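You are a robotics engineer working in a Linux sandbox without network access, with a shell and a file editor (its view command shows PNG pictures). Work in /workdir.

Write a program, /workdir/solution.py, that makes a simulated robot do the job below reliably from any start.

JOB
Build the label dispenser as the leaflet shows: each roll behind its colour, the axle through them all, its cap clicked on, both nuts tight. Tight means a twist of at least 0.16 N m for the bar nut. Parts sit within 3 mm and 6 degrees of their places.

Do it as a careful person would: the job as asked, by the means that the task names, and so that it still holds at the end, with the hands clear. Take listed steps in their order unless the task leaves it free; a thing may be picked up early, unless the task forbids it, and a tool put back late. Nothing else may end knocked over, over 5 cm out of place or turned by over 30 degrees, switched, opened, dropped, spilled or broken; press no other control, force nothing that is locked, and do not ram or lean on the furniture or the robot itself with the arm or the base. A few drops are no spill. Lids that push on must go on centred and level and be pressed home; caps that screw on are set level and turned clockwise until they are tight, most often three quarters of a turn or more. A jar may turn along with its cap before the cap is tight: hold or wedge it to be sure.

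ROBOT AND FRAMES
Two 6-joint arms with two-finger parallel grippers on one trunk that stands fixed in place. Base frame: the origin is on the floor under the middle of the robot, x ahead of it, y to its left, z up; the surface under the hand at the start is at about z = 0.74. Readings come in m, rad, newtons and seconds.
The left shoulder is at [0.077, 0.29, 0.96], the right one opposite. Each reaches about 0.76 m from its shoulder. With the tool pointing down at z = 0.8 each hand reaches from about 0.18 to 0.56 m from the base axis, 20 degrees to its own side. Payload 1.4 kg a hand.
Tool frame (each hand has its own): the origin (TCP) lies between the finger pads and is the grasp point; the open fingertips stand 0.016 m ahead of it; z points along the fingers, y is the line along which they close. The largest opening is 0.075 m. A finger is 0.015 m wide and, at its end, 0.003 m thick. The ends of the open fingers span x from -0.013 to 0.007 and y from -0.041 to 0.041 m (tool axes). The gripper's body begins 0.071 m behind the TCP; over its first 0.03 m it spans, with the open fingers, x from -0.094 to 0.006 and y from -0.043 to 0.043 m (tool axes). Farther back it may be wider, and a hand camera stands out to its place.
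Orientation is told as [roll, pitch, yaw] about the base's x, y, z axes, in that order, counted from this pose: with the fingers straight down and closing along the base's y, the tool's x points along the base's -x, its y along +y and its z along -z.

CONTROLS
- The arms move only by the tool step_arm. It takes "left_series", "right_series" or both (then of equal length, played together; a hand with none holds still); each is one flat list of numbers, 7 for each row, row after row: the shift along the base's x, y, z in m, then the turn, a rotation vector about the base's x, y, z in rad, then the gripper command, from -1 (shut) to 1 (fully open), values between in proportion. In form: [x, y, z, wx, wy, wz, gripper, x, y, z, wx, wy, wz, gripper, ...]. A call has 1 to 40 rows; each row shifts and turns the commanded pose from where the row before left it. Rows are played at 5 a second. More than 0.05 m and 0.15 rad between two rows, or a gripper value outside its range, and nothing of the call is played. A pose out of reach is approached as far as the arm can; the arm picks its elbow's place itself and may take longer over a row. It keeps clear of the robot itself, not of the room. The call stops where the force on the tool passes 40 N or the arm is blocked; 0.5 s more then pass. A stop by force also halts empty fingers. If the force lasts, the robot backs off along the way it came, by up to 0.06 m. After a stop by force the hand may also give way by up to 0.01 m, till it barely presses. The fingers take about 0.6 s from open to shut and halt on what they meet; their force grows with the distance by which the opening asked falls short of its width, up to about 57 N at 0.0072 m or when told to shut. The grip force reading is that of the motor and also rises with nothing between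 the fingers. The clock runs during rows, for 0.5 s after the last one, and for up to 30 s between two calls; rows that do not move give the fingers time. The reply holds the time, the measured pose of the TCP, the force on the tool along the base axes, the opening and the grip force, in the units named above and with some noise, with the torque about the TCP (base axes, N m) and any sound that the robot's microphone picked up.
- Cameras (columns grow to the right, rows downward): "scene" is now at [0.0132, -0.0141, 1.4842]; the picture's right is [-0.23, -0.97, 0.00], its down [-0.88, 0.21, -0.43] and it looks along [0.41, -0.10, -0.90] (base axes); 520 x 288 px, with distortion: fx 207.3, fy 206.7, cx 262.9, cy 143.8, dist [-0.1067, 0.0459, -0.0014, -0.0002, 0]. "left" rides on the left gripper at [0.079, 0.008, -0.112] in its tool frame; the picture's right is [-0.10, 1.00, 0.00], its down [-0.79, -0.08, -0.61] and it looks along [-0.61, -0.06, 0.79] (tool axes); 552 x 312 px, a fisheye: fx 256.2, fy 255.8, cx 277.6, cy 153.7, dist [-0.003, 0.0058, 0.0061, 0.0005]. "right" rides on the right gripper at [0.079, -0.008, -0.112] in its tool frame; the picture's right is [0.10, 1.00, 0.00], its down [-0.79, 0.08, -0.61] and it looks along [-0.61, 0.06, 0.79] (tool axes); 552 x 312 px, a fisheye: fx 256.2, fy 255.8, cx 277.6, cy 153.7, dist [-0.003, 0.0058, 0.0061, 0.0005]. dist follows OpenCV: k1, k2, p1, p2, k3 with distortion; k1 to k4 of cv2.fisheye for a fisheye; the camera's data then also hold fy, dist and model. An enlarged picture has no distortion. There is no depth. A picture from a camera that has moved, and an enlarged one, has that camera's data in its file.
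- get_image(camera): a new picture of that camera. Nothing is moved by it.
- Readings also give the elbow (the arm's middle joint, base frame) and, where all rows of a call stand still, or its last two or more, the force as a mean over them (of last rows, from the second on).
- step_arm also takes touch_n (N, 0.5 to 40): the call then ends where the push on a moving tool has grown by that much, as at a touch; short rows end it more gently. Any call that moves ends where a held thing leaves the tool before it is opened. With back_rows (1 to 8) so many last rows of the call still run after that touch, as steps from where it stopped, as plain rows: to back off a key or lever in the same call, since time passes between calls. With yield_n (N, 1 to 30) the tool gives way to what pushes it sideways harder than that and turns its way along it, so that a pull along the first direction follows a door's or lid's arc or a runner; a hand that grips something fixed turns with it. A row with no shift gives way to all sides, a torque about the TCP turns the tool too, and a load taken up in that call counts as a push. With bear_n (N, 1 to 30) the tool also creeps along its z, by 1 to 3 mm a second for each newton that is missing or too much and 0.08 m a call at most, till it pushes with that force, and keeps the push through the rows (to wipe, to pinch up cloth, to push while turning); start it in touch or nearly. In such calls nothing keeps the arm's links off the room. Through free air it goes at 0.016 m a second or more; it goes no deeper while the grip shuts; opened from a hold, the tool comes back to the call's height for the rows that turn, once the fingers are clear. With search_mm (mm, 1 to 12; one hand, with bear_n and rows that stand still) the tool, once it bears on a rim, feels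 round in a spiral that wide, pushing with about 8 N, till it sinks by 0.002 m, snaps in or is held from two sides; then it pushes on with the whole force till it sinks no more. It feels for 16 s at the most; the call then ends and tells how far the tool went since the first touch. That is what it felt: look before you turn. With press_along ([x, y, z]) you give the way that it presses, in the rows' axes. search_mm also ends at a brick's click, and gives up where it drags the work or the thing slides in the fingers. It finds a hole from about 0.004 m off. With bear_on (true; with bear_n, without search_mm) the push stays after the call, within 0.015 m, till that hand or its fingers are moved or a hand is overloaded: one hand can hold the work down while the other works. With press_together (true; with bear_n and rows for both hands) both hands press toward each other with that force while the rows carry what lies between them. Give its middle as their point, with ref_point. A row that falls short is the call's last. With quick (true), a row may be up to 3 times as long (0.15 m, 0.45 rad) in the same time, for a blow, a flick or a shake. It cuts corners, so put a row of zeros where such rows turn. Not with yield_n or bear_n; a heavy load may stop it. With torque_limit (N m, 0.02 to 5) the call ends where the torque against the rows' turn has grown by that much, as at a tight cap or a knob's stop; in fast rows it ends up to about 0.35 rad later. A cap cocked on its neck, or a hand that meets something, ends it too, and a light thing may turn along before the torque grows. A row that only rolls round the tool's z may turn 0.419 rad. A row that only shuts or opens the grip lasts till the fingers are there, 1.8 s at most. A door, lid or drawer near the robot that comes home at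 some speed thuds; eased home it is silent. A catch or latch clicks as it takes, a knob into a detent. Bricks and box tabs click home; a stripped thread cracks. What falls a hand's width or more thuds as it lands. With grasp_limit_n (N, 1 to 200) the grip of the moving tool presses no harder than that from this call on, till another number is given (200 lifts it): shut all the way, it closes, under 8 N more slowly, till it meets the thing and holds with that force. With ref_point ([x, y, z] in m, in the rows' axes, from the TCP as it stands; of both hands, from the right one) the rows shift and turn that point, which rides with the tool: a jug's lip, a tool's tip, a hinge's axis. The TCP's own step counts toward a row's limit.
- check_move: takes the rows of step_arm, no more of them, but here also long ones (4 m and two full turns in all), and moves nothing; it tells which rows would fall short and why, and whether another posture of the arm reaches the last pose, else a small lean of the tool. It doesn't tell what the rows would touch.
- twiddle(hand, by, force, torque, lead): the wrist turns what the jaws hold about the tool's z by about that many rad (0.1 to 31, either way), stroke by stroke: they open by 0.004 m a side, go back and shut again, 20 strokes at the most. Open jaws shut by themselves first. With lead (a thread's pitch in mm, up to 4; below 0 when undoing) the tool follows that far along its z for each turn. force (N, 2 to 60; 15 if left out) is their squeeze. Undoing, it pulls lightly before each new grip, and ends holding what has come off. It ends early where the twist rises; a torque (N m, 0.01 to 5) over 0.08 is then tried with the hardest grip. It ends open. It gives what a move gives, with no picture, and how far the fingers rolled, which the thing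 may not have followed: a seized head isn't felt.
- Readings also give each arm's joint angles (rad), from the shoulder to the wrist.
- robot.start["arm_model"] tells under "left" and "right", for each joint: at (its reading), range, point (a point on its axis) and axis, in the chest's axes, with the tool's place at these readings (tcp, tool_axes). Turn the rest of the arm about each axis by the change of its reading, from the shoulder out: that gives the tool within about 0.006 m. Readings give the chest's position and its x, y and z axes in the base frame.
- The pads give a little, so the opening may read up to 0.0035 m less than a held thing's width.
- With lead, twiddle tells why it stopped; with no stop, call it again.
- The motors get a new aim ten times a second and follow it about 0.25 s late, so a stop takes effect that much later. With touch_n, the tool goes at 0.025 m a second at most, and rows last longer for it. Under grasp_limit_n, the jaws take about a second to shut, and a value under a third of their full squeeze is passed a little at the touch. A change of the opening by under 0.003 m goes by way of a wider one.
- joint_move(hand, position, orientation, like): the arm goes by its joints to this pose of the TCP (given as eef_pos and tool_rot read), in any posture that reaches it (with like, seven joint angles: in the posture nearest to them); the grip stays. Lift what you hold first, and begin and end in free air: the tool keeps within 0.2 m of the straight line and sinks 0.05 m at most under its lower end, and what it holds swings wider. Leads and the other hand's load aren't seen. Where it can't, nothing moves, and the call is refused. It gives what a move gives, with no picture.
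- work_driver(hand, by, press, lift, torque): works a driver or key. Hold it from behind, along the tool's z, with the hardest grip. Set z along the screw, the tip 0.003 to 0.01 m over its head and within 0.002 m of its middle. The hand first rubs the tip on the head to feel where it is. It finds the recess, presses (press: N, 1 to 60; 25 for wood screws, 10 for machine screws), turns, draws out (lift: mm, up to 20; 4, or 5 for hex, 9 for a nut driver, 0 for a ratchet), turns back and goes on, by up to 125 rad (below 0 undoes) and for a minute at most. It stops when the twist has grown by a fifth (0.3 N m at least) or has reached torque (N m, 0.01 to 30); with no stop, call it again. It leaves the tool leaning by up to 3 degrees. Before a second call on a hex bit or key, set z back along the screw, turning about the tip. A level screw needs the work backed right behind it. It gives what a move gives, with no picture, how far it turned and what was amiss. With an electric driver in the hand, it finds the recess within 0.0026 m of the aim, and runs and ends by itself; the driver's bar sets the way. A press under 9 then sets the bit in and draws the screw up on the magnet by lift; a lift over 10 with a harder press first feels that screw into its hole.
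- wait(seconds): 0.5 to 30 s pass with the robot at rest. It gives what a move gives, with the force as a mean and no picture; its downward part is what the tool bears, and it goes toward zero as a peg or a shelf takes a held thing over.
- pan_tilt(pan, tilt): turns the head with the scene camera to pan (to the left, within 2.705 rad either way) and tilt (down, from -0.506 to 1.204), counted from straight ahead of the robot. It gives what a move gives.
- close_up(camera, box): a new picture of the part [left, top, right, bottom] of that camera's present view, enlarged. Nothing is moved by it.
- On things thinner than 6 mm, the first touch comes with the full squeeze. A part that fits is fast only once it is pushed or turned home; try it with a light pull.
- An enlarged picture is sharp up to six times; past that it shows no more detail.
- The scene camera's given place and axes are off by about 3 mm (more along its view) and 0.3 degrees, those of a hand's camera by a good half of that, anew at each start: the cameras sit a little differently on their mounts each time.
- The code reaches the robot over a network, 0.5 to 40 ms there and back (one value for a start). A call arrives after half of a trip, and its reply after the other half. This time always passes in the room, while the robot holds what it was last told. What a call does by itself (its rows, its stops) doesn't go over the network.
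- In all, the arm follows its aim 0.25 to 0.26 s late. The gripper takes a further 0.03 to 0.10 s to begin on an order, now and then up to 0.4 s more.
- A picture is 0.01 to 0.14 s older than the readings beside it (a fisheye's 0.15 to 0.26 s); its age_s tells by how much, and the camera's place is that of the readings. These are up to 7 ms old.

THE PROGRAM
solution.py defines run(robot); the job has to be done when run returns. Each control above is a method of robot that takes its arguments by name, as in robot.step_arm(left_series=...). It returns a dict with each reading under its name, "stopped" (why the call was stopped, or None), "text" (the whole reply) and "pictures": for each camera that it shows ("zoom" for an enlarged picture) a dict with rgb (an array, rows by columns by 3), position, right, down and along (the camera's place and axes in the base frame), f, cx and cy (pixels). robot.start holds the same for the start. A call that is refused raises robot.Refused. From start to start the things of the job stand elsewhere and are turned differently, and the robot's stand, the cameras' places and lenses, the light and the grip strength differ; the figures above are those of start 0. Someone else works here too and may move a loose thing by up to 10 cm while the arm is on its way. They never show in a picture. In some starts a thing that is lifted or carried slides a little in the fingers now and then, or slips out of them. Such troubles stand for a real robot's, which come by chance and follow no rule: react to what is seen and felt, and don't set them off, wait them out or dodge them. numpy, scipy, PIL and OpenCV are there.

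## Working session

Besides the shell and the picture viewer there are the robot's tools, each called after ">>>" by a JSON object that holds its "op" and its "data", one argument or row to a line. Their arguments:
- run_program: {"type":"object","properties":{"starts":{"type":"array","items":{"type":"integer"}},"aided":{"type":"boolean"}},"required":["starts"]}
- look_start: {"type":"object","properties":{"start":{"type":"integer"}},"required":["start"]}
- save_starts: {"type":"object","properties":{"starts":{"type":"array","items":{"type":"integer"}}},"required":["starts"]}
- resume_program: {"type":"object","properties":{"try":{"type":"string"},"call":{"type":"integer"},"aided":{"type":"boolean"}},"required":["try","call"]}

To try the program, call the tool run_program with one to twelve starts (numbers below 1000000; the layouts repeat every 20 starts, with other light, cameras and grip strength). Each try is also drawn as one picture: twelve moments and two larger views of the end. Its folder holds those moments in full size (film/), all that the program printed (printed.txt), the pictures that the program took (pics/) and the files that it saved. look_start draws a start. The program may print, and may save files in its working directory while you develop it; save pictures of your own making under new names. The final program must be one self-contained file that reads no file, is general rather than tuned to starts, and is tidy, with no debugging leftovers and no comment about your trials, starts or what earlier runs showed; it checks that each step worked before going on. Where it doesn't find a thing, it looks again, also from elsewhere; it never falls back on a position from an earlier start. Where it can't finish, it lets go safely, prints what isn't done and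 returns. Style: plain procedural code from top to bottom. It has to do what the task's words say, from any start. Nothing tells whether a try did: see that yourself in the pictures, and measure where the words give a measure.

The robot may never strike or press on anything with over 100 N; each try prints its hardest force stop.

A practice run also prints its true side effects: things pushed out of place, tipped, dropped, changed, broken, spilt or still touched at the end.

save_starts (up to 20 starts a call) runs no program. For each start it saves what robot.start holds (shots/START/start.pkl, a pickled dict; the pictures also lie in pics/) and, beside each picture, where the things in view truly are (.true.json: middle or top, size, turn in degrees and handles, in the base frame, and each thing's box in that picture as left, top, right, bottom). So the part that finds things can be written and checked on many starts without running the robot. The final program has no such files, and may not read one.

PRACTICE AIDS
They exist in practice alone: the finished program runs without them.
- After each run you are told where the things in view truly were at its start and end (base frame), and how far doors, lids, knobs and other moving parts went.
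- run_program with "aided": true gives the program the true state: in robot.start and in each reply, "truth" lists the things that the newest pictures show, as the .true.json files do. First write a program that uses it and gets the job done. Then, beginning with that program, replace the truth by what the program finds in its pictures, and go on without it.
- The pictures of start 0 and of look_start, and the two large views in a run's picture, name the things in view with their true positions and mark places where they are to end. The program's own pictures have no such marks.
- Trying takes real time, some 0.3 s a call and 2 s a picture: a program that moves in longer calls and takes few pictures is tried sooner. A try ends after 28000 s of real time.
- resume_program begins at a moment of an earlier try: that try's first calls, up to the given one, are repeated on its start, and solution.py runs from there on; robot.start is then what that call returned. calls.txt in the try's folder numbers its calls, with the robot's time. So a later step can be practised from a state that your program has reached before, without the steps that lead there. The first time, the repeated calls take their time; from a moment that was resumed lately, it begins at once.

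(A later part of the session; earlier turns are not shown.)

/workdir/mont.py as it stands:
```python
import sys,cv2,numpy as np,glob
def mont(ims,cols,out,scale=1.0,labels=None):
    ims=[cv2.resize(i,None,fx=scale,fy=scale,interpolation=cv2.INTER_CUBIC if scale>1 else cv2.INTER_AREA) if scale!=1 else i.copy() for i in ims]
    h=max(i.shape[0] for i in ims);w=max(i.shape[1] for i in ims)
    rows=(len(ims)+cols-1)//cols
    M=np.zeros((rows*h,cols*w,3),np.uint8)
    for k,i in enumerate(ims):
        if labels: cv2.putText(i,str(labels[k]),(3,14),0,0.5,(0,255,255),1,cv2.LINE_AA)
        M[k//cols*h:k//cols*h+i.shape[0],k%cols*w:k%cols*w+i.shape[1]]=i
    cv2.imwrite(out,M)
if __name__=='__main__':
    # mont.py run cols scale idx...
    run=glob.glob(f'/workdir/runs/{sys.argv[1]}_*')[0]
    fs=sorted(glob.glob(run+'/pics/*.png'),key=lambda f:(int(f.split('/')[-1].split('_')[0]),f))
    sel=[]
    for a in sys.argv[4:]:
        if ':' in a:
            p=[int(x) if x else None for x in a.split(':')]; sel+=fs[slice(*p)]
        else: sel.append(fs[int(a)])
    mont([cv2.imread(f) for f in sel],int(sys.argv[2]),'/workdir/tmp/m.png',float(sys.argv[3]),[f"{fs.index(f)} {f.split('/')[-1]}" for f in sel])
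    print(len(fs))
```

```bash
cd /workdir && cat off.py t2.py; echo -----; cat fm.py kv.py; echo ----; cat exp7.py | head -120; ls runs; ls shots
```

```text
# offline harness: load library + snapshot + tiles
import pickle,glob,sys,time,os
import numpy as np
for p in sorted(glob.glob('/workdir/src/[a-z]_*.py')): exec(open(p).read())
from mont import mont
np.set_printoptions(precision=2,suppress=True,linewidth=200)
def log(*a): print(*a)
def mm(v):
    v=np.asarray(v,float); return np.r_[v[:3]*1e3,np.degrees(v[3:])].round(2)
def pm(T): return mm(difference(T,pose()))
def load(run,tag):
    a=pickle.load(open(f'/workdir/runs/{run}/snap_{tag}.pkl','rb'))
    for t,v in zip((ROBOT,ARMS,FRAMES,BELIEF),a): t.clear(); t.update(v)
def asview(v): return prepare(v['camera'].split()[0],dict(rgb=v['rgb'],f=v['f'],cx=v['centre'][0],cy=v['centre'][1]))
exec(open('off.py').read())
for s in (3,6,8,15,1,13):
    load(f'010_start{s}','parked'); k=pickle.load(open(f'runs/010_start{s}/keep.pkl','rb'))
    for e in FRAMES.values(): e['lost']=False
    T={n:where(n) for n in FRAMES if FRAMES[n]['kind'] in('base','bar','axle','plate','roll','cap')}
    for n in T: FRAMES[n]['lost']=True
    for n in('nut 1','nut 2'): set_frame(n,'room',pose(),np.zeros(6),'nut'); FRAMES[n]['lost']=True
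    v=stitch([dict(rgb=t['rgb'],f=t['f'],cx=t['centre'][0],cy=t['centre'][1]) for t in k['tiles']],box((0.19,0.62),(-0.62,0.62),(0.75,0.82)))
    t0=time.time()
    c=sightings(v,'base',((0.25,0.5),(-0.25,0.2)),[(0.765,turn(a*Z)) for a in np.arange(-10,11)*0.05],0.005)
    print(s,v['size'],'base',confirm(v,'base',c,[0.005,0.005,0.01,1e-4,1e-4,0.03],0.85),FRAMES['base']['match'],mm(difference(where('base'),T['base'])),round(time.time()-t0,1))
    B=where('base'); x,y,z=B[:3,3]; z-=BASE_HEIGHT; R=B[:3,:3]; area=((x-0.12,x+0.22),(y-0.5,y+0.6))
    for kind,h,names in(('bar',0.016,['bar']),('axle',0.019,['axle']),('plate',0.046,[f'plate {i}' for i in range(1,8)]),('roll',0.03,[n for n in T if 'roll' in n]),('cap',0.01,['cap']),('nut',0,['nut 1','nut 2'])):
        t0=time.time(); c=sightings(v,names[0],area,[(z+h,R)],0.0025); out=[]
        for n in names:
            ok=confirm(v,n,c,[0.003,0.003,0.002,0.02,0.02,0.02],0.6)
            d=min([np.linalg.norm(where(n,'base')[:3,3]-(inverse(T['base'])@T[m])[:3,3]) for m in T if FRAMES[m]['kind']==kind] or [0])
            rank=np.argmin([np.linalg.norm(q[:3,3]-where(n)[:3,3]) for q in c])
            hs=colours(v,n)
            out.append(f"{'' if ok else 'FAIL'}r{rank} {FRAMES[n]['match']['share']:.2f} {d*1e3:.1f}"+(f" h{main_hue(*hs):.0f}" if kind=='roll' else f" v{np.median(hs[2]):.2f}" if kind=='plate' else f" {pm(where(n,'base'))}" if kind=='nut' else ''))
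        print('  ',kind,round(time.time()-t0,1),' | '.join(out))
    if s==1: cv2.imwrite('tmp/m.png',v['rgb'][...,::-1])
-----
# fm.py run cols scale fitno...   montage of fit overlays
import sys,glob,cv2
from mont import mont
run=sorted(glob.glob(f'/workdir/runs/{sys.argv[1]}*'))[0]
fs=[]
for a in sys.argv[4:]:
    r=range(*[int(x) for x in a.split(':')]) if ':' in a else [int(a)]
    for n in r: fs+=sorted(glob.glob(f'{run}/fits/{n:04d}_*.jpg'))
mont([cv2.imread(f) for f in fs],int(sys.argv[2]),'/workdir/tmp/m.png',float(sys.argv[3]),[f.split('/')[-1][:-4] for f in fs])
import pickle,cv2,numpy as np,sys,glob
from mont import mont
K=pickle.load(open(sorted(glob.glob(f'runs/{sys.argv[1]}*'))[0]+'/keep.pkl','rb'))
print([(i,k[0]) for i,k in enumerate(K)])
idx=[int(a) for a in sys.argv[4:]] or range(len(K))
mont([np.ascontiguousarray(K[i][1]['rgb'][...,::-1]) for i in idx],int(sys.argv[2]),'tmp/m.png',float(sys.argv[3]),[f'{i} {K[i][0]}' for i in idx])
----


def run(robot):
    restore(robot,'/workdir/runs/010_start3/snap_cal.pkl'); _N['calls']=28
    hand='left'
    for name,k in(('plate 2',3),('plate 5',-3),('plate 1',-2),('plate 3',-1),('plate 4',0)):
        seat=pose((0,k*SLOT_PITCH,AXLE_HEIGHT))
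        options=[]
        for pitch in (0,-0.2,-0.4,-0.6):
            g=pose((0,0,0.016),downward(0,pitch)); options.append((abs(pitch),hand,[where(name)@g,where('base')@seat@g],g))
        hand,g=easiest(options); log('=====',name,pm(inverse(pose(rotation=TOOL_DOWN))@g))
        pick(hand,name,g,0.022,0.005,0.035)
        over=lambda h: tool_for(hand,where('base')@shifted(seat,(SLOT_DEPTH+h)*Z))
        travel(hand,over(0))
        def check():
            v=look(hand,[apply(where('base'),seat[:3,3]-0.015*Z)],0.05)
            fit('base',[v]); fit(name,[v]); return v
        v=check()
        if k==3:
            keepv('held',v)
            move('right',where('base')@pose((0,-0.08,0.08),downward(1.57,-0.7)),settle=2); observe('right','base')
            v=look('right',corners_of(name),0.005); keepv('side',v); fit(name,[v]); travel('right',PARK['right'])
        move(hand,over(0.008),0.02)
        steer(hand,lambda:over(0.003),check,0.0004,4)
        if k==3: keepv('held',check())
        for j in range(3):
            play(hand,[np.r_[-0.003*Z,0,0,0]]*2); check(); log('plate',pm(inverse(seat)@where(name,'base')))
            if where(name,'base')[2,3]-seat[2,3]>0.0125: snap('stuck'); return
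        let_go(hand,0.02,'base'); check(); log('plate',pm(inverse(seat)@where(name,'base')))
    travel(hand,PARK[hand])
    snap('plates')
002_start1
003_start3
004_start3
005_start11
005_start3
005_start5
005_start6
006_start3
007_start3
008_start3
009_start3
010_start1
010_start13
010_start15
010_start3
010_start6
010_start8
011_start3
012_start3
013_start3
014_start3
015_start3
016_start3
017_start3
018_start3
019_start3
0
1
10
11
12
13
14
15
16
17
18
19
2
3
4
5
6
7
8
9
```

```bash
cd /workdir && grep -n "AXLE\|KNOB\|SNAP" runs/019_start3/log.txt; sed -n '/SNAP purple/,$p' runs/019_start3/log.txt | cut -c1-230; python kv.py 019 2 1.2 1 2 3
```

```text
93:SNAP orange call 805 wall 747 cpu 5
168:SNAP yellow call 845 wall 790 cpu 10
235:SNAP green call 881 wall 829 cpu 14
316:SNAP blue call 925 wall 873 cpu 19
389:SNAP purple call 963 wall 912 cpu 24
445:AXLE 0.0 [  1.01 -96.08  29.49  -0.65   0.62  -0.16]
448:SNAP half call 1006 wall 964 cpu 27
462:KNOB 0.011116066146948917 [   0.16 -202.9    39.78    1.47 -179.67   -7.99]
463:SNAP knob call 1017 wall 979 cpu 27
SNAP purple call 963 wall 912 cpu 24
>> plan_route axle [   0. -231.   30.    0.    0.    0.] . . . 0.135
   plan right 0.44 False from [418.06 -52.06 773.41  11.11 -11.32  88.36] to [ 328.59 -277.34  806.42   11.11  -11.32   88.36] 0.5
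>> pick axle .
#964 t=1043.7 step_arm right n=4 d=[85.24 44.32  4.17 -3.42  0.42 -0.25]  p [0.4124, -0.0402, 0.865] F [-4.5, -2.0, 0.1] M [0.06, 0.03, -0.01] gap 0.0259 
   fit106 axle ['r'] ok 0.735 136 0.916 moved [ 1.3 -1.1 -1.4 -0.2  0.1  0.2]
#966 t=1045.3 step_arm right n=4 d=[  2.86  -1.56 -59.09  -0.32   0.09   0.42]  p [0.4163, -0.0427, 0.8057] F [-4.7, -2.5, 1.7] M [-0.01, 0.05, -0.03] gap 0.0259 
>> steer right . . 0.003
   fit107 axle ['r'] ok 0.828 169 1.1 moved [-0.9  1.9 -1.1 -0.2  0.1 -0. ]
#968 t=1046.5 step_arm right n=2 d=[-1.56  2.91 -0.84 -0.13 -0.06  0.14]  p [0.4152, -0.0401, 0.8055] F [-2.9, -2.3, 0.6] M [-0.01, 0.06, -0.02] gap 0.0259 
   fit108 axle ['r'] ok 0.864 169 2.83 moved [-1.9  2.7  0.1  0.1  0.   0.3]
#970 t=1047.7 step_arm right n=2 d=[-2.29  2.78 -0.19  0.22 -0.14  0.06]  p [0.4118, -0.0371, 0.8032] F [-2.0, -1.0, -1.3] M [-0.01, -0.01, -0.01] gap 0.0259 
   fit109 axle ['r'] ok 0.795 166 1.09 moved [-0.5  0.9  0.3  0.  -0.   0. ]
   steer -> 1.24
#972 t=1049.2 step_arm right n=4 d=[  1.19  -0.35 -27.91   0.21  -0.1   -0.32]  p [0.4135, -0.0371, 0.7778] F [-3.4, -2.8, 1.6] M [0.05, -0.03, 0.03] gap 0.0259 
>> steer right . . 0.0015 2
   fit110 axle ['r'] ok 0.883 171 0.806 moved [ 0.9 -0.2  0.6  0.  -0.1 -0.2]
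   steer -> 1.15
#974 t=1050.6 step_arm right n=2 d=[0. 0. 0. 0. 0. 0.] {'grasp_limit_n': 200} p [0.4137, -0.0376, 0.7772] F [-0.9, -0.8, 1.8] M [-0.06, -0.03, -0.03] gap 0.009 
#975 t=1052.7 step_arm right n=8 d=[ 0.    0.   90.47  0.    0.    0.  ]  p [0.4131, -0.0372, 0.8644] F [0.8, -0.5, -2.4] M [0.01, 0.01, 0.0] gap 0.009 
#976 t=1055.4 step_arm right n=11 d=[ -85.28 -233.18    1.22    0.1    -0.4    -0.45]  p [0.3299, -0.2719, 0.868] F [1.0, 1.1, -2.0] M [-0.03, -0.04, 0.0] gap 0.009 
#977 t=1058.4 step_arm left n=12 d=[-170.27 -340.15  -47.97   -1.59    7.61   33.58]  p [0.1974, -0.0723, 0.9188] F [0.0, 4.6, -0.4] M [-0.05, 0.04, -0.06] gap 0.0749 
   fit111 base ['l'] ok 0.716 162 2.43 moved [ 1.6 -1.5  2.6 -0.7 -0.2  0.5]
#979 t=1060.0 step_arm right n=4 d=[ -1.4   -5.52 -55.42   0.13  -0.12   0.44]  p [0.3265, -0.2775, 0.8137] F [-0.3, 0.9, 1.0] M [-0.02, 0.02, -0.07] gap 0.009 
>> steer right . . 0.001
   fit112 base ['s'] FAIL  moved [ 0. -0. -0.  0.  0. -0.]
   fit113 base ['l'] ok 0.929 56 2.97 moved [-0.7 -0.3  1.  -0.2  0.   0. ]
   fit114 axle ['s', 'l'] ok 0.912 194 1.22 moved [-1.2 -0.5  1.7  1.   0.   0.3]
#982 t=1061.7 step_arm right n=4 d=[ 3.    8.72 -6.1  -0.98  0.15 -0.08]  p [0.3294, -0.2667, 0.8063] F [-3.3, -1.8, -0.5] M [0.03, 0.01, 0.02] gap 0.009 
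   fit115 base ['s'] FAIL  moved [ 0. -0.  0. -0. -0.  0.]
   fit116 base ['l'] ok 0.942 52 0.868 moved [-0.2  0.1  0.2 -0.   0.  -0. ]
   fit117 axle ['s', 'l'] ok 0.938 176 0.742 moved [-0.  -1.   0.  -0.   0.  -0.2]
#985 t=1063.0 step_arm right n=2 d=[-0.29 -1.    1.37 -0.72 -0.2  -0.54]  p [0.3295, -0.2686, 0.8075] F [-1.8, -1.7, -0.9] M [0.0, 0.01, 0.06] gap 0.009 
   fit118 base ['s'] FAIL  moved [ 0. -0.  0.  0.  0.  0.]
   fit119 base ['l'] ok 0.923 52 0.733 moved [-0.1  0.   0.1 -0.   0.  -0. ]
   fit120 axle ['s', 'l'] ok 0.973 182 1.37 moved [ 0.3  1.6 -0.4  0.1 -0.  -0. ]
   steer -> 1.0
>> feel_along right . 0.135 0.01 0.008
#988 t=1064.8 step_arm right n=4 d=[ 0.17  8.   -0.    0.    0.    0.  ]  p [0.3292, -0.2596, 0.8077] F [-3.2, -0.4, 0.1] M [0.03, 0.05, 0.07] gap 0.009 
#989 t=1066.1 step_arm right n=4 d=[ 0.17  8.   -0.    0.    0.    0.  ]  p [0.3283, -0.2527, 0.8075] F [3.0, -2.0, -0.4] M [0.21, 0.08, 0.02] gap 0.009 
#990 t=1067.4 step_arm right n=4 d=[ 0.17  8.   -0.    0.    0.    0.  ]  p [0.3291, -0.2433, 0.8075] F [-2.0, -0.9, -0.2] M [0.0, 0.05, 0.04] gap 0.009 
#991 t=1068.7 step_arm right n=4 d=[ 0.17  8.   -0.    0.    0.    0.  ]  p [0.3292, -0.2351, 0.8079] F [0.5, -0.8, -1.2] M [0.04, 0.03, 0.08] gap 0.009 
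#992 t=1070.0 step_arm right n=4 d=[ 0.17  8.   -0.    0.    0.    0.  ]  p [0.3292, -0.2268, 0.8076] F [-2.9, -1.2, 0.2] M [-0.01, 0.05, 0.08] gap 0.009 
#993 t=1071.3 step_arm right n=4 d=[ 0.17  8.   -0.    0.    0.    0.  ]  p [0.3297, -0.2188, 0.8081] F [-3.4, -1.2, -1.4] M [0.05, -0.02, 0.07] gap 0.009 
#994 t=1072.7 step_arm right n=4 d=[ 0.17  8.   -0.    0.    0.    0.  ]  p [0.3302, -0.2105, 0.8089] F [-3.0, -1.2, -0.2] M [0.03, 0.0, 0.04] gap 0.009 
#995 t=1074.0 step_arm right n=4 d=[ 0.17  8.   -0.    0.    0.    0.  ]  p [0.3297, -0.2025, 0.8084] F [-3.4, -1.5, -0.4] M [0.03, 0.04, 0.08] gap 0.009 
#996 t=1075.3 step_arm right n=4 d=[ 0.17  8.   -0.    0.    0.    0.  ]  p [0.3294, -0.1937, 0.8081] F [-2.7, -2.2, 0.4] M [0.06, 0.02, 0.04] gap 0.009 
#997 t=1076.6 step_arm right n=4 d=[ 0.17  8.   -0.    0.    0.    0.  ]  p [0.3299, -0.1874, 0.8079] F [-3.6, -2.7, 0.9] M [0.09, 0.01, 0.11] gap 0.009 
#998 t=1077.9 step_arm right n=4 d=[ 0.17  8.   -0.    0.    0.    0.  ]  p [0.3294, -0.1787, 0.8084] F [-2.9, -1.7, 1.0] M [0.06, 0.02, 0.11] gap 0.009 
#999 t=1079.2 step_arm right n=4 d=[ 0.17  8.   -0.    0.    0.    0.  ]  p [0.3292, -0.1713, 0.8084] F [-3.4, -2.8, 0.9] M [0.12, 0.05, 0.08] gap 0.009 
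#1000 t=1080.6 step_arm right n=4 d=[ 0.17  8.   -0.    0.    0.    0.  ]  p [0.3296, -0.1633, 0.8084] F [-3.0, -2.8, 1.6] M [0.12, 0.05, 0.05] gap 0.009 
#1001 t=1081.9 step_arm right n=4 d=[ 0.17  8.   -0.    0.    0.    0.  ]  p [0.3294, -0.1557, 0.8086] F [-3.4, -2.1, 1.7] M [0.1, 0.04, 0.08] gap 0.009 
#1002 t=1083.2 step_arm right n=4 d=[ 0.17  8.   -0.    0.    0.    0.  ]  p [0.3291, -0.1471, 0.8084] F [-4.7, -3.8, 3.2] M [0.19, -0.03, 0.09] gap 0.009 
#1003 t=1084.5 step_arm right n=4 d=[ 0.17  8.   -0.    0.    0.    0.  ]  p [0.3293, -0.1397, 0.8086] F [-3.7, -2.3, 2.4] M [0.11, 0.06, 0.07] gap 0.009 
#1004 t=1085.8 step_arm right n=4 d=[ 0.17  8.   -0.    0.    0.    0.  ]  p [0.3287, -0.1328, 0.8085] F [-3.1, -4.3, 3.8] M [0.17, 0.04, 0.08] gap 0.009 
   feel_along -> 0.0
AXLE 0.0 [  1.01 -96.08  29.49  -0.65   0.62  -0.16]
#1005 t=1086.9 step_arm right n=2 d=[0. 0. 0. 0. 0. 0.]  p [0.3335, -0.1304, 0.807] F [2.7, 0.9, 0.1] M [0.01, 0.05, 0.03] gap 0.0212 
#1006 t=1088.5 step_arm right n=5 d=[ 0.    0.   55.06  0.    0.    0.  ]  p [0.335, -0.1299, 0.8615] F [0.1, 0.6, -1.6] M [0.05, -0.01, 0.05] gap 0.0212 
SNAP half call 1006 wall 964 cpu 27
#1007 t=1092.4 step_arm left n=17 d=[ 41.72 551.09  51.37   8.63  39.58  22.99]  p [0.241, 0.4772, 0.967] F [-3.4, -1.4, -2.5] M [-0.01, 0.0, -0.02] gap 0.0749 
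#1008 t=1095.5 step_arm right n=13 d=[ -3.14 -97.59   2.07  -3.53  19.41 -87.99]  p [0.3308, -0.2269, 0.8655] F [4.0, 0.6, -1.3] M [0.05, 0.0, 0.05] gap 0.0 
#1009 t=1097.1 step_arm right n=5 d=[  1.24   0.48 -53.95  -0.28  -0.23  -0.51]  p [0.3313, -0.2269, 0.8123] F [-0.2, -0.8, 1.1] M [-0.02, 0.06, 0.1] gap 0.0 
#1010 t=1098.0 step_arm right n=2 d=[ 0.85  0.45 -0.74  0.12 -0.25  0.29]  p [0.3327, -0.2268, 0.8108] F [-4.6, -0.5, 0.7] M [-0.03, -0.04, -0.03] gap 0.0 
>> feel_along right . 0.1155840834547337 0.008 0.006
#1011 t=1099.1 step_arm right n=3 d=[ 0.12  6.   -0.    0.    0.    0.  ]  p [0.3333, -0.2209, 0.8111] F [-1.6, -1.2, 0.7] M [0.04, -0.03, 0.05] gap 0.0 
#1012 t=1100.2 step_arm right n=3 d=[ 0.12  6.   -0.    0.    0.    0.  ]  p [0.333, -0.2148, 0.8113] F [-2.6, -1.4, 0.0] M [0.04, -0.01, 0.0] gap 0.0 
#1013 t=1101.3 step_arm right n=3 d=[ 0.12  6.   -0.    0.    0.    0.  ]  p [0.3333, -0.2098, 0.8118] F [-3.1, -1.1, 0.5] M [0.01, -0.03, 0.07] gap 0.0 
#1014 t=1102.5 step_arm right n=3 d=[ 0.12  6.   -0.    0.    0.    0.  ]  p [0.3335, -0.2049, 0.8114] F [-3.1, -2.7, 1.6] M [0.05, -0.03, 0.03] gap 0.0 
#1015 t=1103.6 step_arm right n=3 d=[ 0.12  6.   -0.    0.    0.    0.  ]  p [0.3321, -0.2014, 0.8112] F [-3.1, -3.9, 2.1] M [0.0, -0.01, 0.05] gap 0.0 
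#1016 t=1104.7 step_arm right n=3 d=[ 0.12  6.   -0.    0.    0.    0.  ]  p [0.3319, -0.1993, 0.8111] F [-3.1, -4.5, 3.2] M [0.05, -0.05, 0.03] gap 0.0 
#1017 t=1105.8 step_arm right n=3 d=[ 0.12  6.   -0.    0.    0.    0.  ]  p [0.3319, -0.1974, 0.8107] F [-3.4, -6.9, 4.3] M [0.06, 0.01, 0.05] gap 0.0 
   feel_along -> 11.12
KNOB 0.011116066146948917 [   0.16 -202.9    39.78    1.47 -179.67   -7.99]
SNAP knob call 1017 wall 979 cpu 27
[(0, 'side'), (1, 'end'), (2, 'end'), (3, 'end')]
```

View /workdir/start0/pics/000_scene.png

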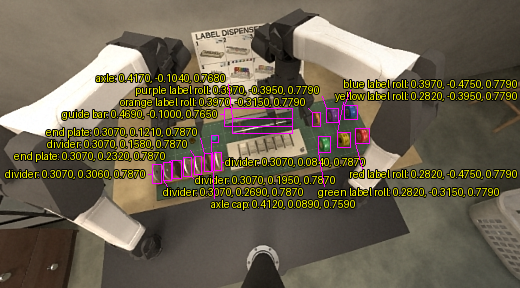

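View /workdir/tmp/m.png

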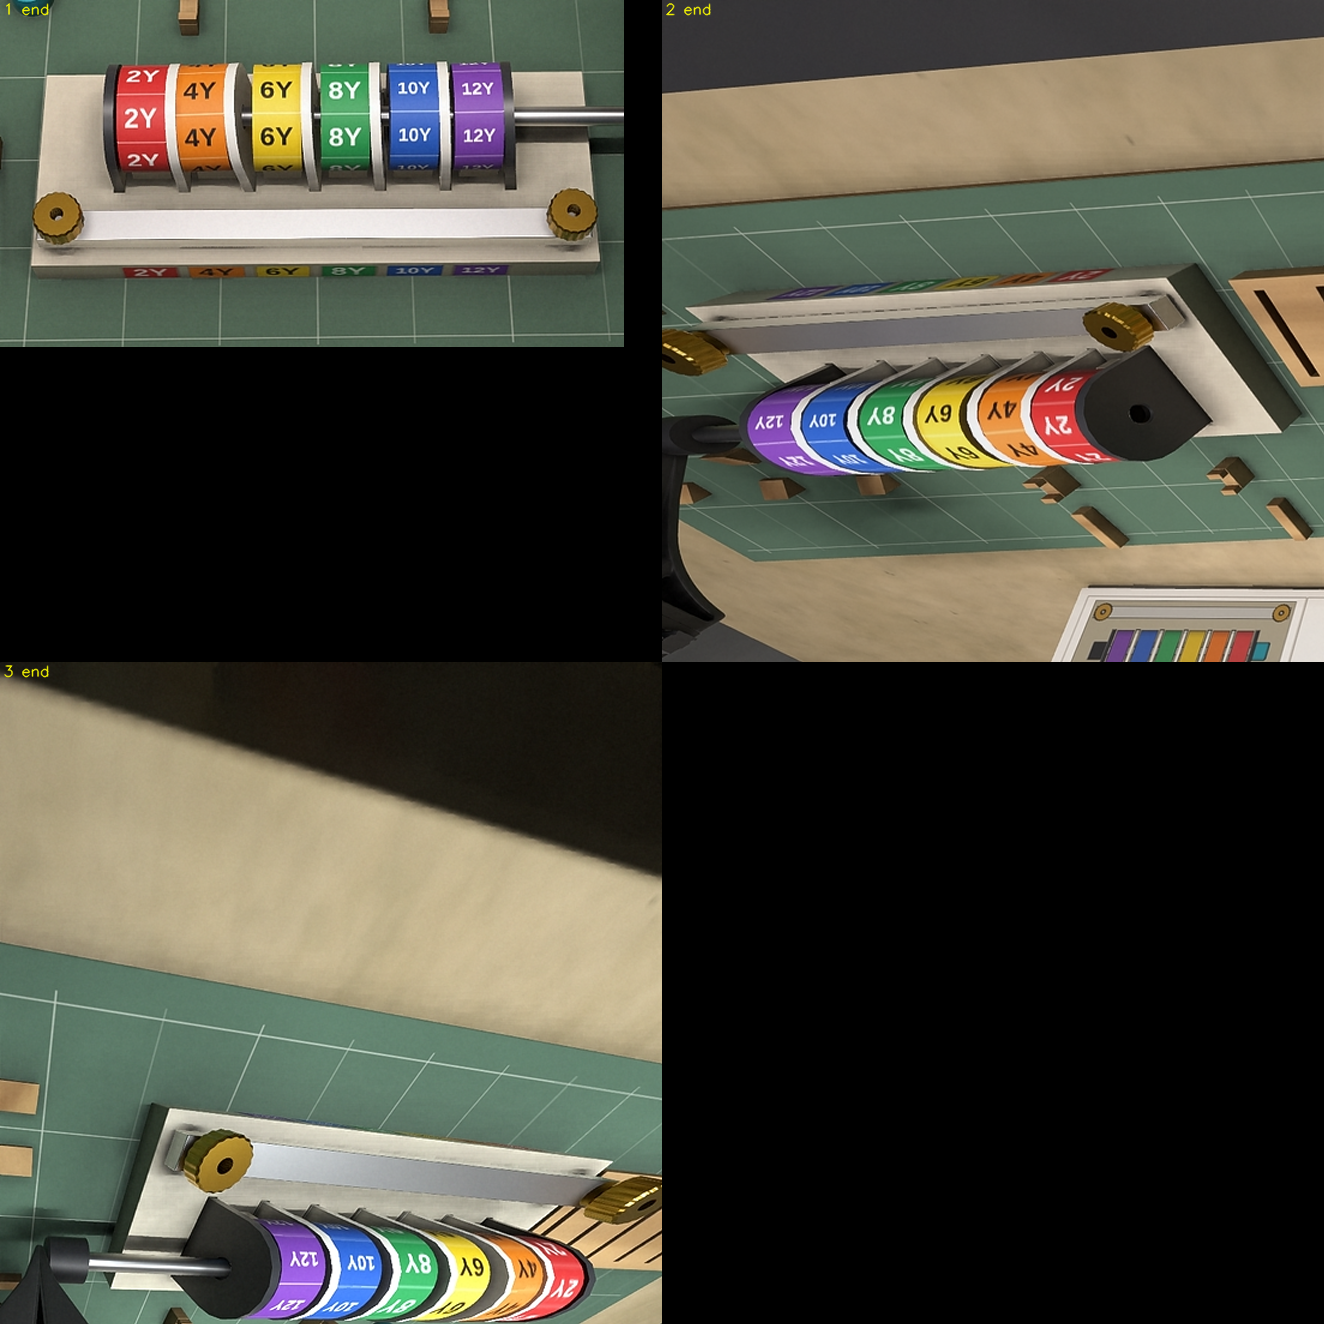

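```bash
cd /workdir && ls runs/019_start3 | head -30; ls runs/019_start3/film runs/019_start3/pics | head -40; tail -5 runs/019_start3/calls.txt | cut -c1-300; cat runs/019_start3/printed.txt | head; cat shots/3/pics/*scene*.true.json | head -c 3000
```

```text
calls.txt
film
film.png
fits
keep.pkl
log.txt
pics
printed.txt
snap_blue.pkl
snap_green.pkl
snap_half.pkl
snap_knob.pkl
snap_orange.pkl
snap_purple.pkl
snap_yellow.pkl
solution.py
runs/019_start3/film:
00_30s.png
01_71s.png
02_94s.png
03_150s.png
04_187s.png
05_279s.png
06_353s.png
07_502s.png
08_622s.png
09_852s.png
10_996s.png
11_1106s.png

runs/019_start3/pics:
1005_zoom.json
1005_zoom.png
1007_zoom.json
1007_zoom.png
1015_zoom.json
1015_zoom.png
1019_zoom.json
1019_zoom.png
1021_zoom.json
1021_zoom.png
1023_zoom.json
1023_zoom.png
1025_zoom.json
1025_zoom.png
1027_zoom.json
1027_zoom.png
1030_zoom.json
1030_zoom.png
1035_zoom.json
1035_zoom.png
1037_zoom.json
1037_zoom.png
1038_zoom.json
1038_zoom.png
1040_zoom.json
1016 1104.7 s step_arm
1017 1105.8 s step_arm
1018 1105.8 s close_up
1019 1105.9 s close_up
1020 1106.1 s close_up
{"time_s": 0.0, "things": [{"name": "end plate", "centre": [0.307, 0.332, 0.787], "size": [0.005, 0.056, 0.072], "yaw": -90.0, "tilt": 0, "foot_top_z": [0.751, 0.823], "box": [160, 150, 170, 169]}, {"name": "divider", "centre": [0.307, 0.406, 0.787], "size": [0.005, 0.056, 0.072], "yaw": -90.0, "tilt": 0, "foot_top_z": [0.751, 0.823], "box": [138, 150, 149, 169]}, {"name": "divider", "centre": [0.307, 0.184, 0.787], "size": [0.005, 0.056, 0.072], "yaw": -90.0, "tilt": 0, "foot_top_z": [0.751, 0.823], "box": [204, 149, 210, 169]}, {"name": "divider", "centre": [0.307, 0.295, 0.787], "size": [0.005, 0.056, 0.072], "yaw": -90.0, "tilt": 0, "foot_top_z": [0.751, 0.823], "box": [171, 150,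 180, 169]}, {"name": "divider", "centre": [0.307, 0.369, 0.787], "size": [0.005, 0.056, 0.072], "yaw": -90.0, "tilt": 0, "foot_top_z": [0.751, 0.823], "box": [148, 150, 160, 169]}, {"name": "divider", "centre": [0.307, 0.258, 0.787], "size": [0.005, 0.056, 0.072], "yaw": -90.0, "tilt": 0, "foot_top_z": [0.751, 0.823], "box": [181, 150, 190, 169]}, {"name": "end plate", "centre": [0.307, 0.221, 0.787], "size": [0.005, 0.056, 0.072], "yaw": -90.0, "tilt": 0, "foot_top_z": [0.751, 0.823], "box": [192, 150, 200, 169]}, {"name": "red label roll", "centre": [0.282, -0.375, 0.779], "size": [0.054, 0.054, 0.024], "yaw": -51.0, "tilt": 90, "foot_top_z": [0.752, 0.806], "box": [363, 156, 377, 172]}, {"name": "orange label roll", "centre": [0.397, -0.215, 0.779], "size": [0.054, 0.054, 0.024], "yaw": -51.0, "tilt": 90, "foot_top_z": [0.752, 0.806], "box": [316, 127, 326, 143]}, {"name": "yellow label roll", "centre": [0.282, -0.295, 0.779], "size": [0.054, 0.054, 0.024], "yaw": -51.0, "tilt": 90, "foot_top_z": [0.752, 0.806], "box": [342, 157, 354, 173]}, {"name": "green label roll", "centre": [0.282, -0.215, 0.779], "size": [0.054, 0.054, 0.024], "yaw": -51.0, "tilt": 90, "foot_top_z": [0.752, 0.806], "box": [319, 157, 331, 173]}, {"name": "blue label roll", "centre": [0.397, -0.375, 0.779], "size": [0.054, 0.054, 0.024], "yaw": -51.0, "tilt": 90, "foot_top_z": [0.752, 0.806], "box": [357, 128, 370, 142]}, {"name": "purple label roll", "centre": [0.397, -0.295, 0.779], "size": [0.054, 0.054, 0.024], "yaw": -51.0, "tilt": 90, "foot_top_z": [0.752, 0.806], "box": [337, 127, 349, 143]}, {"name": "axle", "centre": [0.417, -0.004, 0.768], "size": [0.024, 0.024, 0.242], "yaw": -19.0, "tilt": 90, "foot_top_z": [0.756, 0.78], "box": [229, 129, 296, 135]}, {"name": "guide bar", "centre":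 [0.469, 0.0, 0.765], "size": [0.28, 0.016, 0.012], "yaw": -90.0, "tilt": 0, "foot_top_z": [0.759, 0.771], "box": [224, 118, 298, 124]}, {"name": "axle cap", "centre": [0.432, 0.16, 0.759], "size": [0.024, 0.024, 0.02], "yaw": 33.0, "tilt": 0, "foot_top_z": [0.749, 0.769], "box": [215, 126, 222, 134]}]}
```

```bash
cd /workdir && grep -n "roll \[" runs/019_start3/log.txt | head -30 | cut -c1-120; python fm.py 019 3 0.8 20 21 22 23 24 25 26 27 28
```

```text
16:>> put_in orange roll [ 0. 51. 30.  0.  0.  0.] .
17:>> plan_route orange roll [ 0. 51. 30.  0.  0.  0.] . . . 0.0
23:   fit9 orange roll ['r'] ok 0.87 138 1.19 moved [-0.6 -1.4 -1.8 -0.2  0.2  0.6]
26:   fit10 orange roll ['r'] ok 0.883 137 1.36 moved [-0.5 -0.6 -1.4 -0.   0.1 -0.1]
30:   fit11 orange roll ['r'] ok 0.889 135 1.37 moved [-0.6  0.8 -0.9  0.   0.1  0. ]
40:   fit14 orange roll ['r', 'l'] ok 0.819 243 1.14 moved [ 0.6  0.  -0.6 -0.3 -0.   0.1]
45:   fit16 orange roll ['r'] ok 0.908 120 0.742 moved [-0.  -0.1  0.1  0.1 -0.   0. ]
49:   fit18 orange roll ['r'] ok 0.875 120 0.535 moved [ 0. -0.  0.  0.  0. -0.]
53:   fit20 orange roll ['r'] ok 0.833 120 0.432 moved [ 0. -0.  0.  0.  0. -0.]
57:   fit22 orange roll ['r'] ok 0.858 120 0.347 moved [ 0. -0.  0.  0.  0. -0.]
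71:   fit24 orange roll ['r'] ok 0.817 82 0.334 moved [-0. -0.  0.  0.  0. -0.]
84:   fit26 orange roll ['r'] ok 0.775 40 0.53 moved [ 0. -0.  0.  0.  0.  0.]
91:   fit28 orange roll ['r'] ok 0.911 79 1.63 moved [-1.4  0.5  0.6 -0.5 -0.   0. ]
94:>> put_in yellow roll [ 0. 17. 30.  0.  0.  0.] .
95:>> plan_route yellow roll [ 0. 17. 30.  0.  0.  0.] . . . 0.0
100:   fit29 yellow roll ['r'] ok 0.893 140 1.44 moved [ 0.1 -3.5  1.1 -0.4 -0.1  0.6]
103:   fit30 yellow roll ['r'] ok 0.846 136 1.8 moved [ 0.5 -0.  -1.   0.   0.  -0. ]
107:   fit31 yellow roll ['r'] ok 0.874 135 1.58 moved [ 0.7  0.3 -0.6  0.  -0.   0. ]
115:   fit33 yellow roll ['r', 'l'] ok 0.852 244 1.52 moved [ 0.6  0.5 -0.3 -0.7 -0.   0.1]
120:   fit35 yellow roll ['r'] ok 0.918 122 0.607 moved [-0.  -0.1  0.1  0.1 -0.  -0. ]
124:   fit37 yellow roll ['r'] ok 0.869 122 0.529 moved [ 0.  -0.1  0.   0.1 -0.   0. ]
128:   fit39 yellow roll ['r'] ok 0.844 122 0.39 moved [-0. -0.  0.  0.  0.  0.]
132:   fit41 yellow roll ['r'] ok 0.861 122 0.296 moved [-0. -0.  0.  0. -0.  0.]
146:   fit43 yellow roll ['r'] ok 0.895 86 0.371 moved [-0. -0.  0.  0.  0.  0.]
159:   fit45 yellow roll ['r'] ok 0.861 36 0.579 moved [ 0. -0.  0.  0.  0.  0.]
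166:   fit47 yellow roll ['r'] ok 0.911 79 0.94 moved [-0.8  0.   0.1 -0.3 -0.   0.4]
169:>> put_in green roll [  0. -17.  30.   0.   0.   0.] .
170:>> plan_route green roll [  0. -17.  30.   0.   0.   0.] . . . 0.0
174:   fit48 green roll ['r'] ok 0.921 139 1.03 moved [ 0.9 -2.2  1.  -0.2 -0.1  0.4]
177:   fit49 green roll ['r'] ok 0.899 138 0.529 moved [ 0.2  0.6 -0.   0.1 -0.   0. ]
```

```bash
cd /workdir && python fm.py 019 2 1.0 9 14 120
```

```text
(no output)
```

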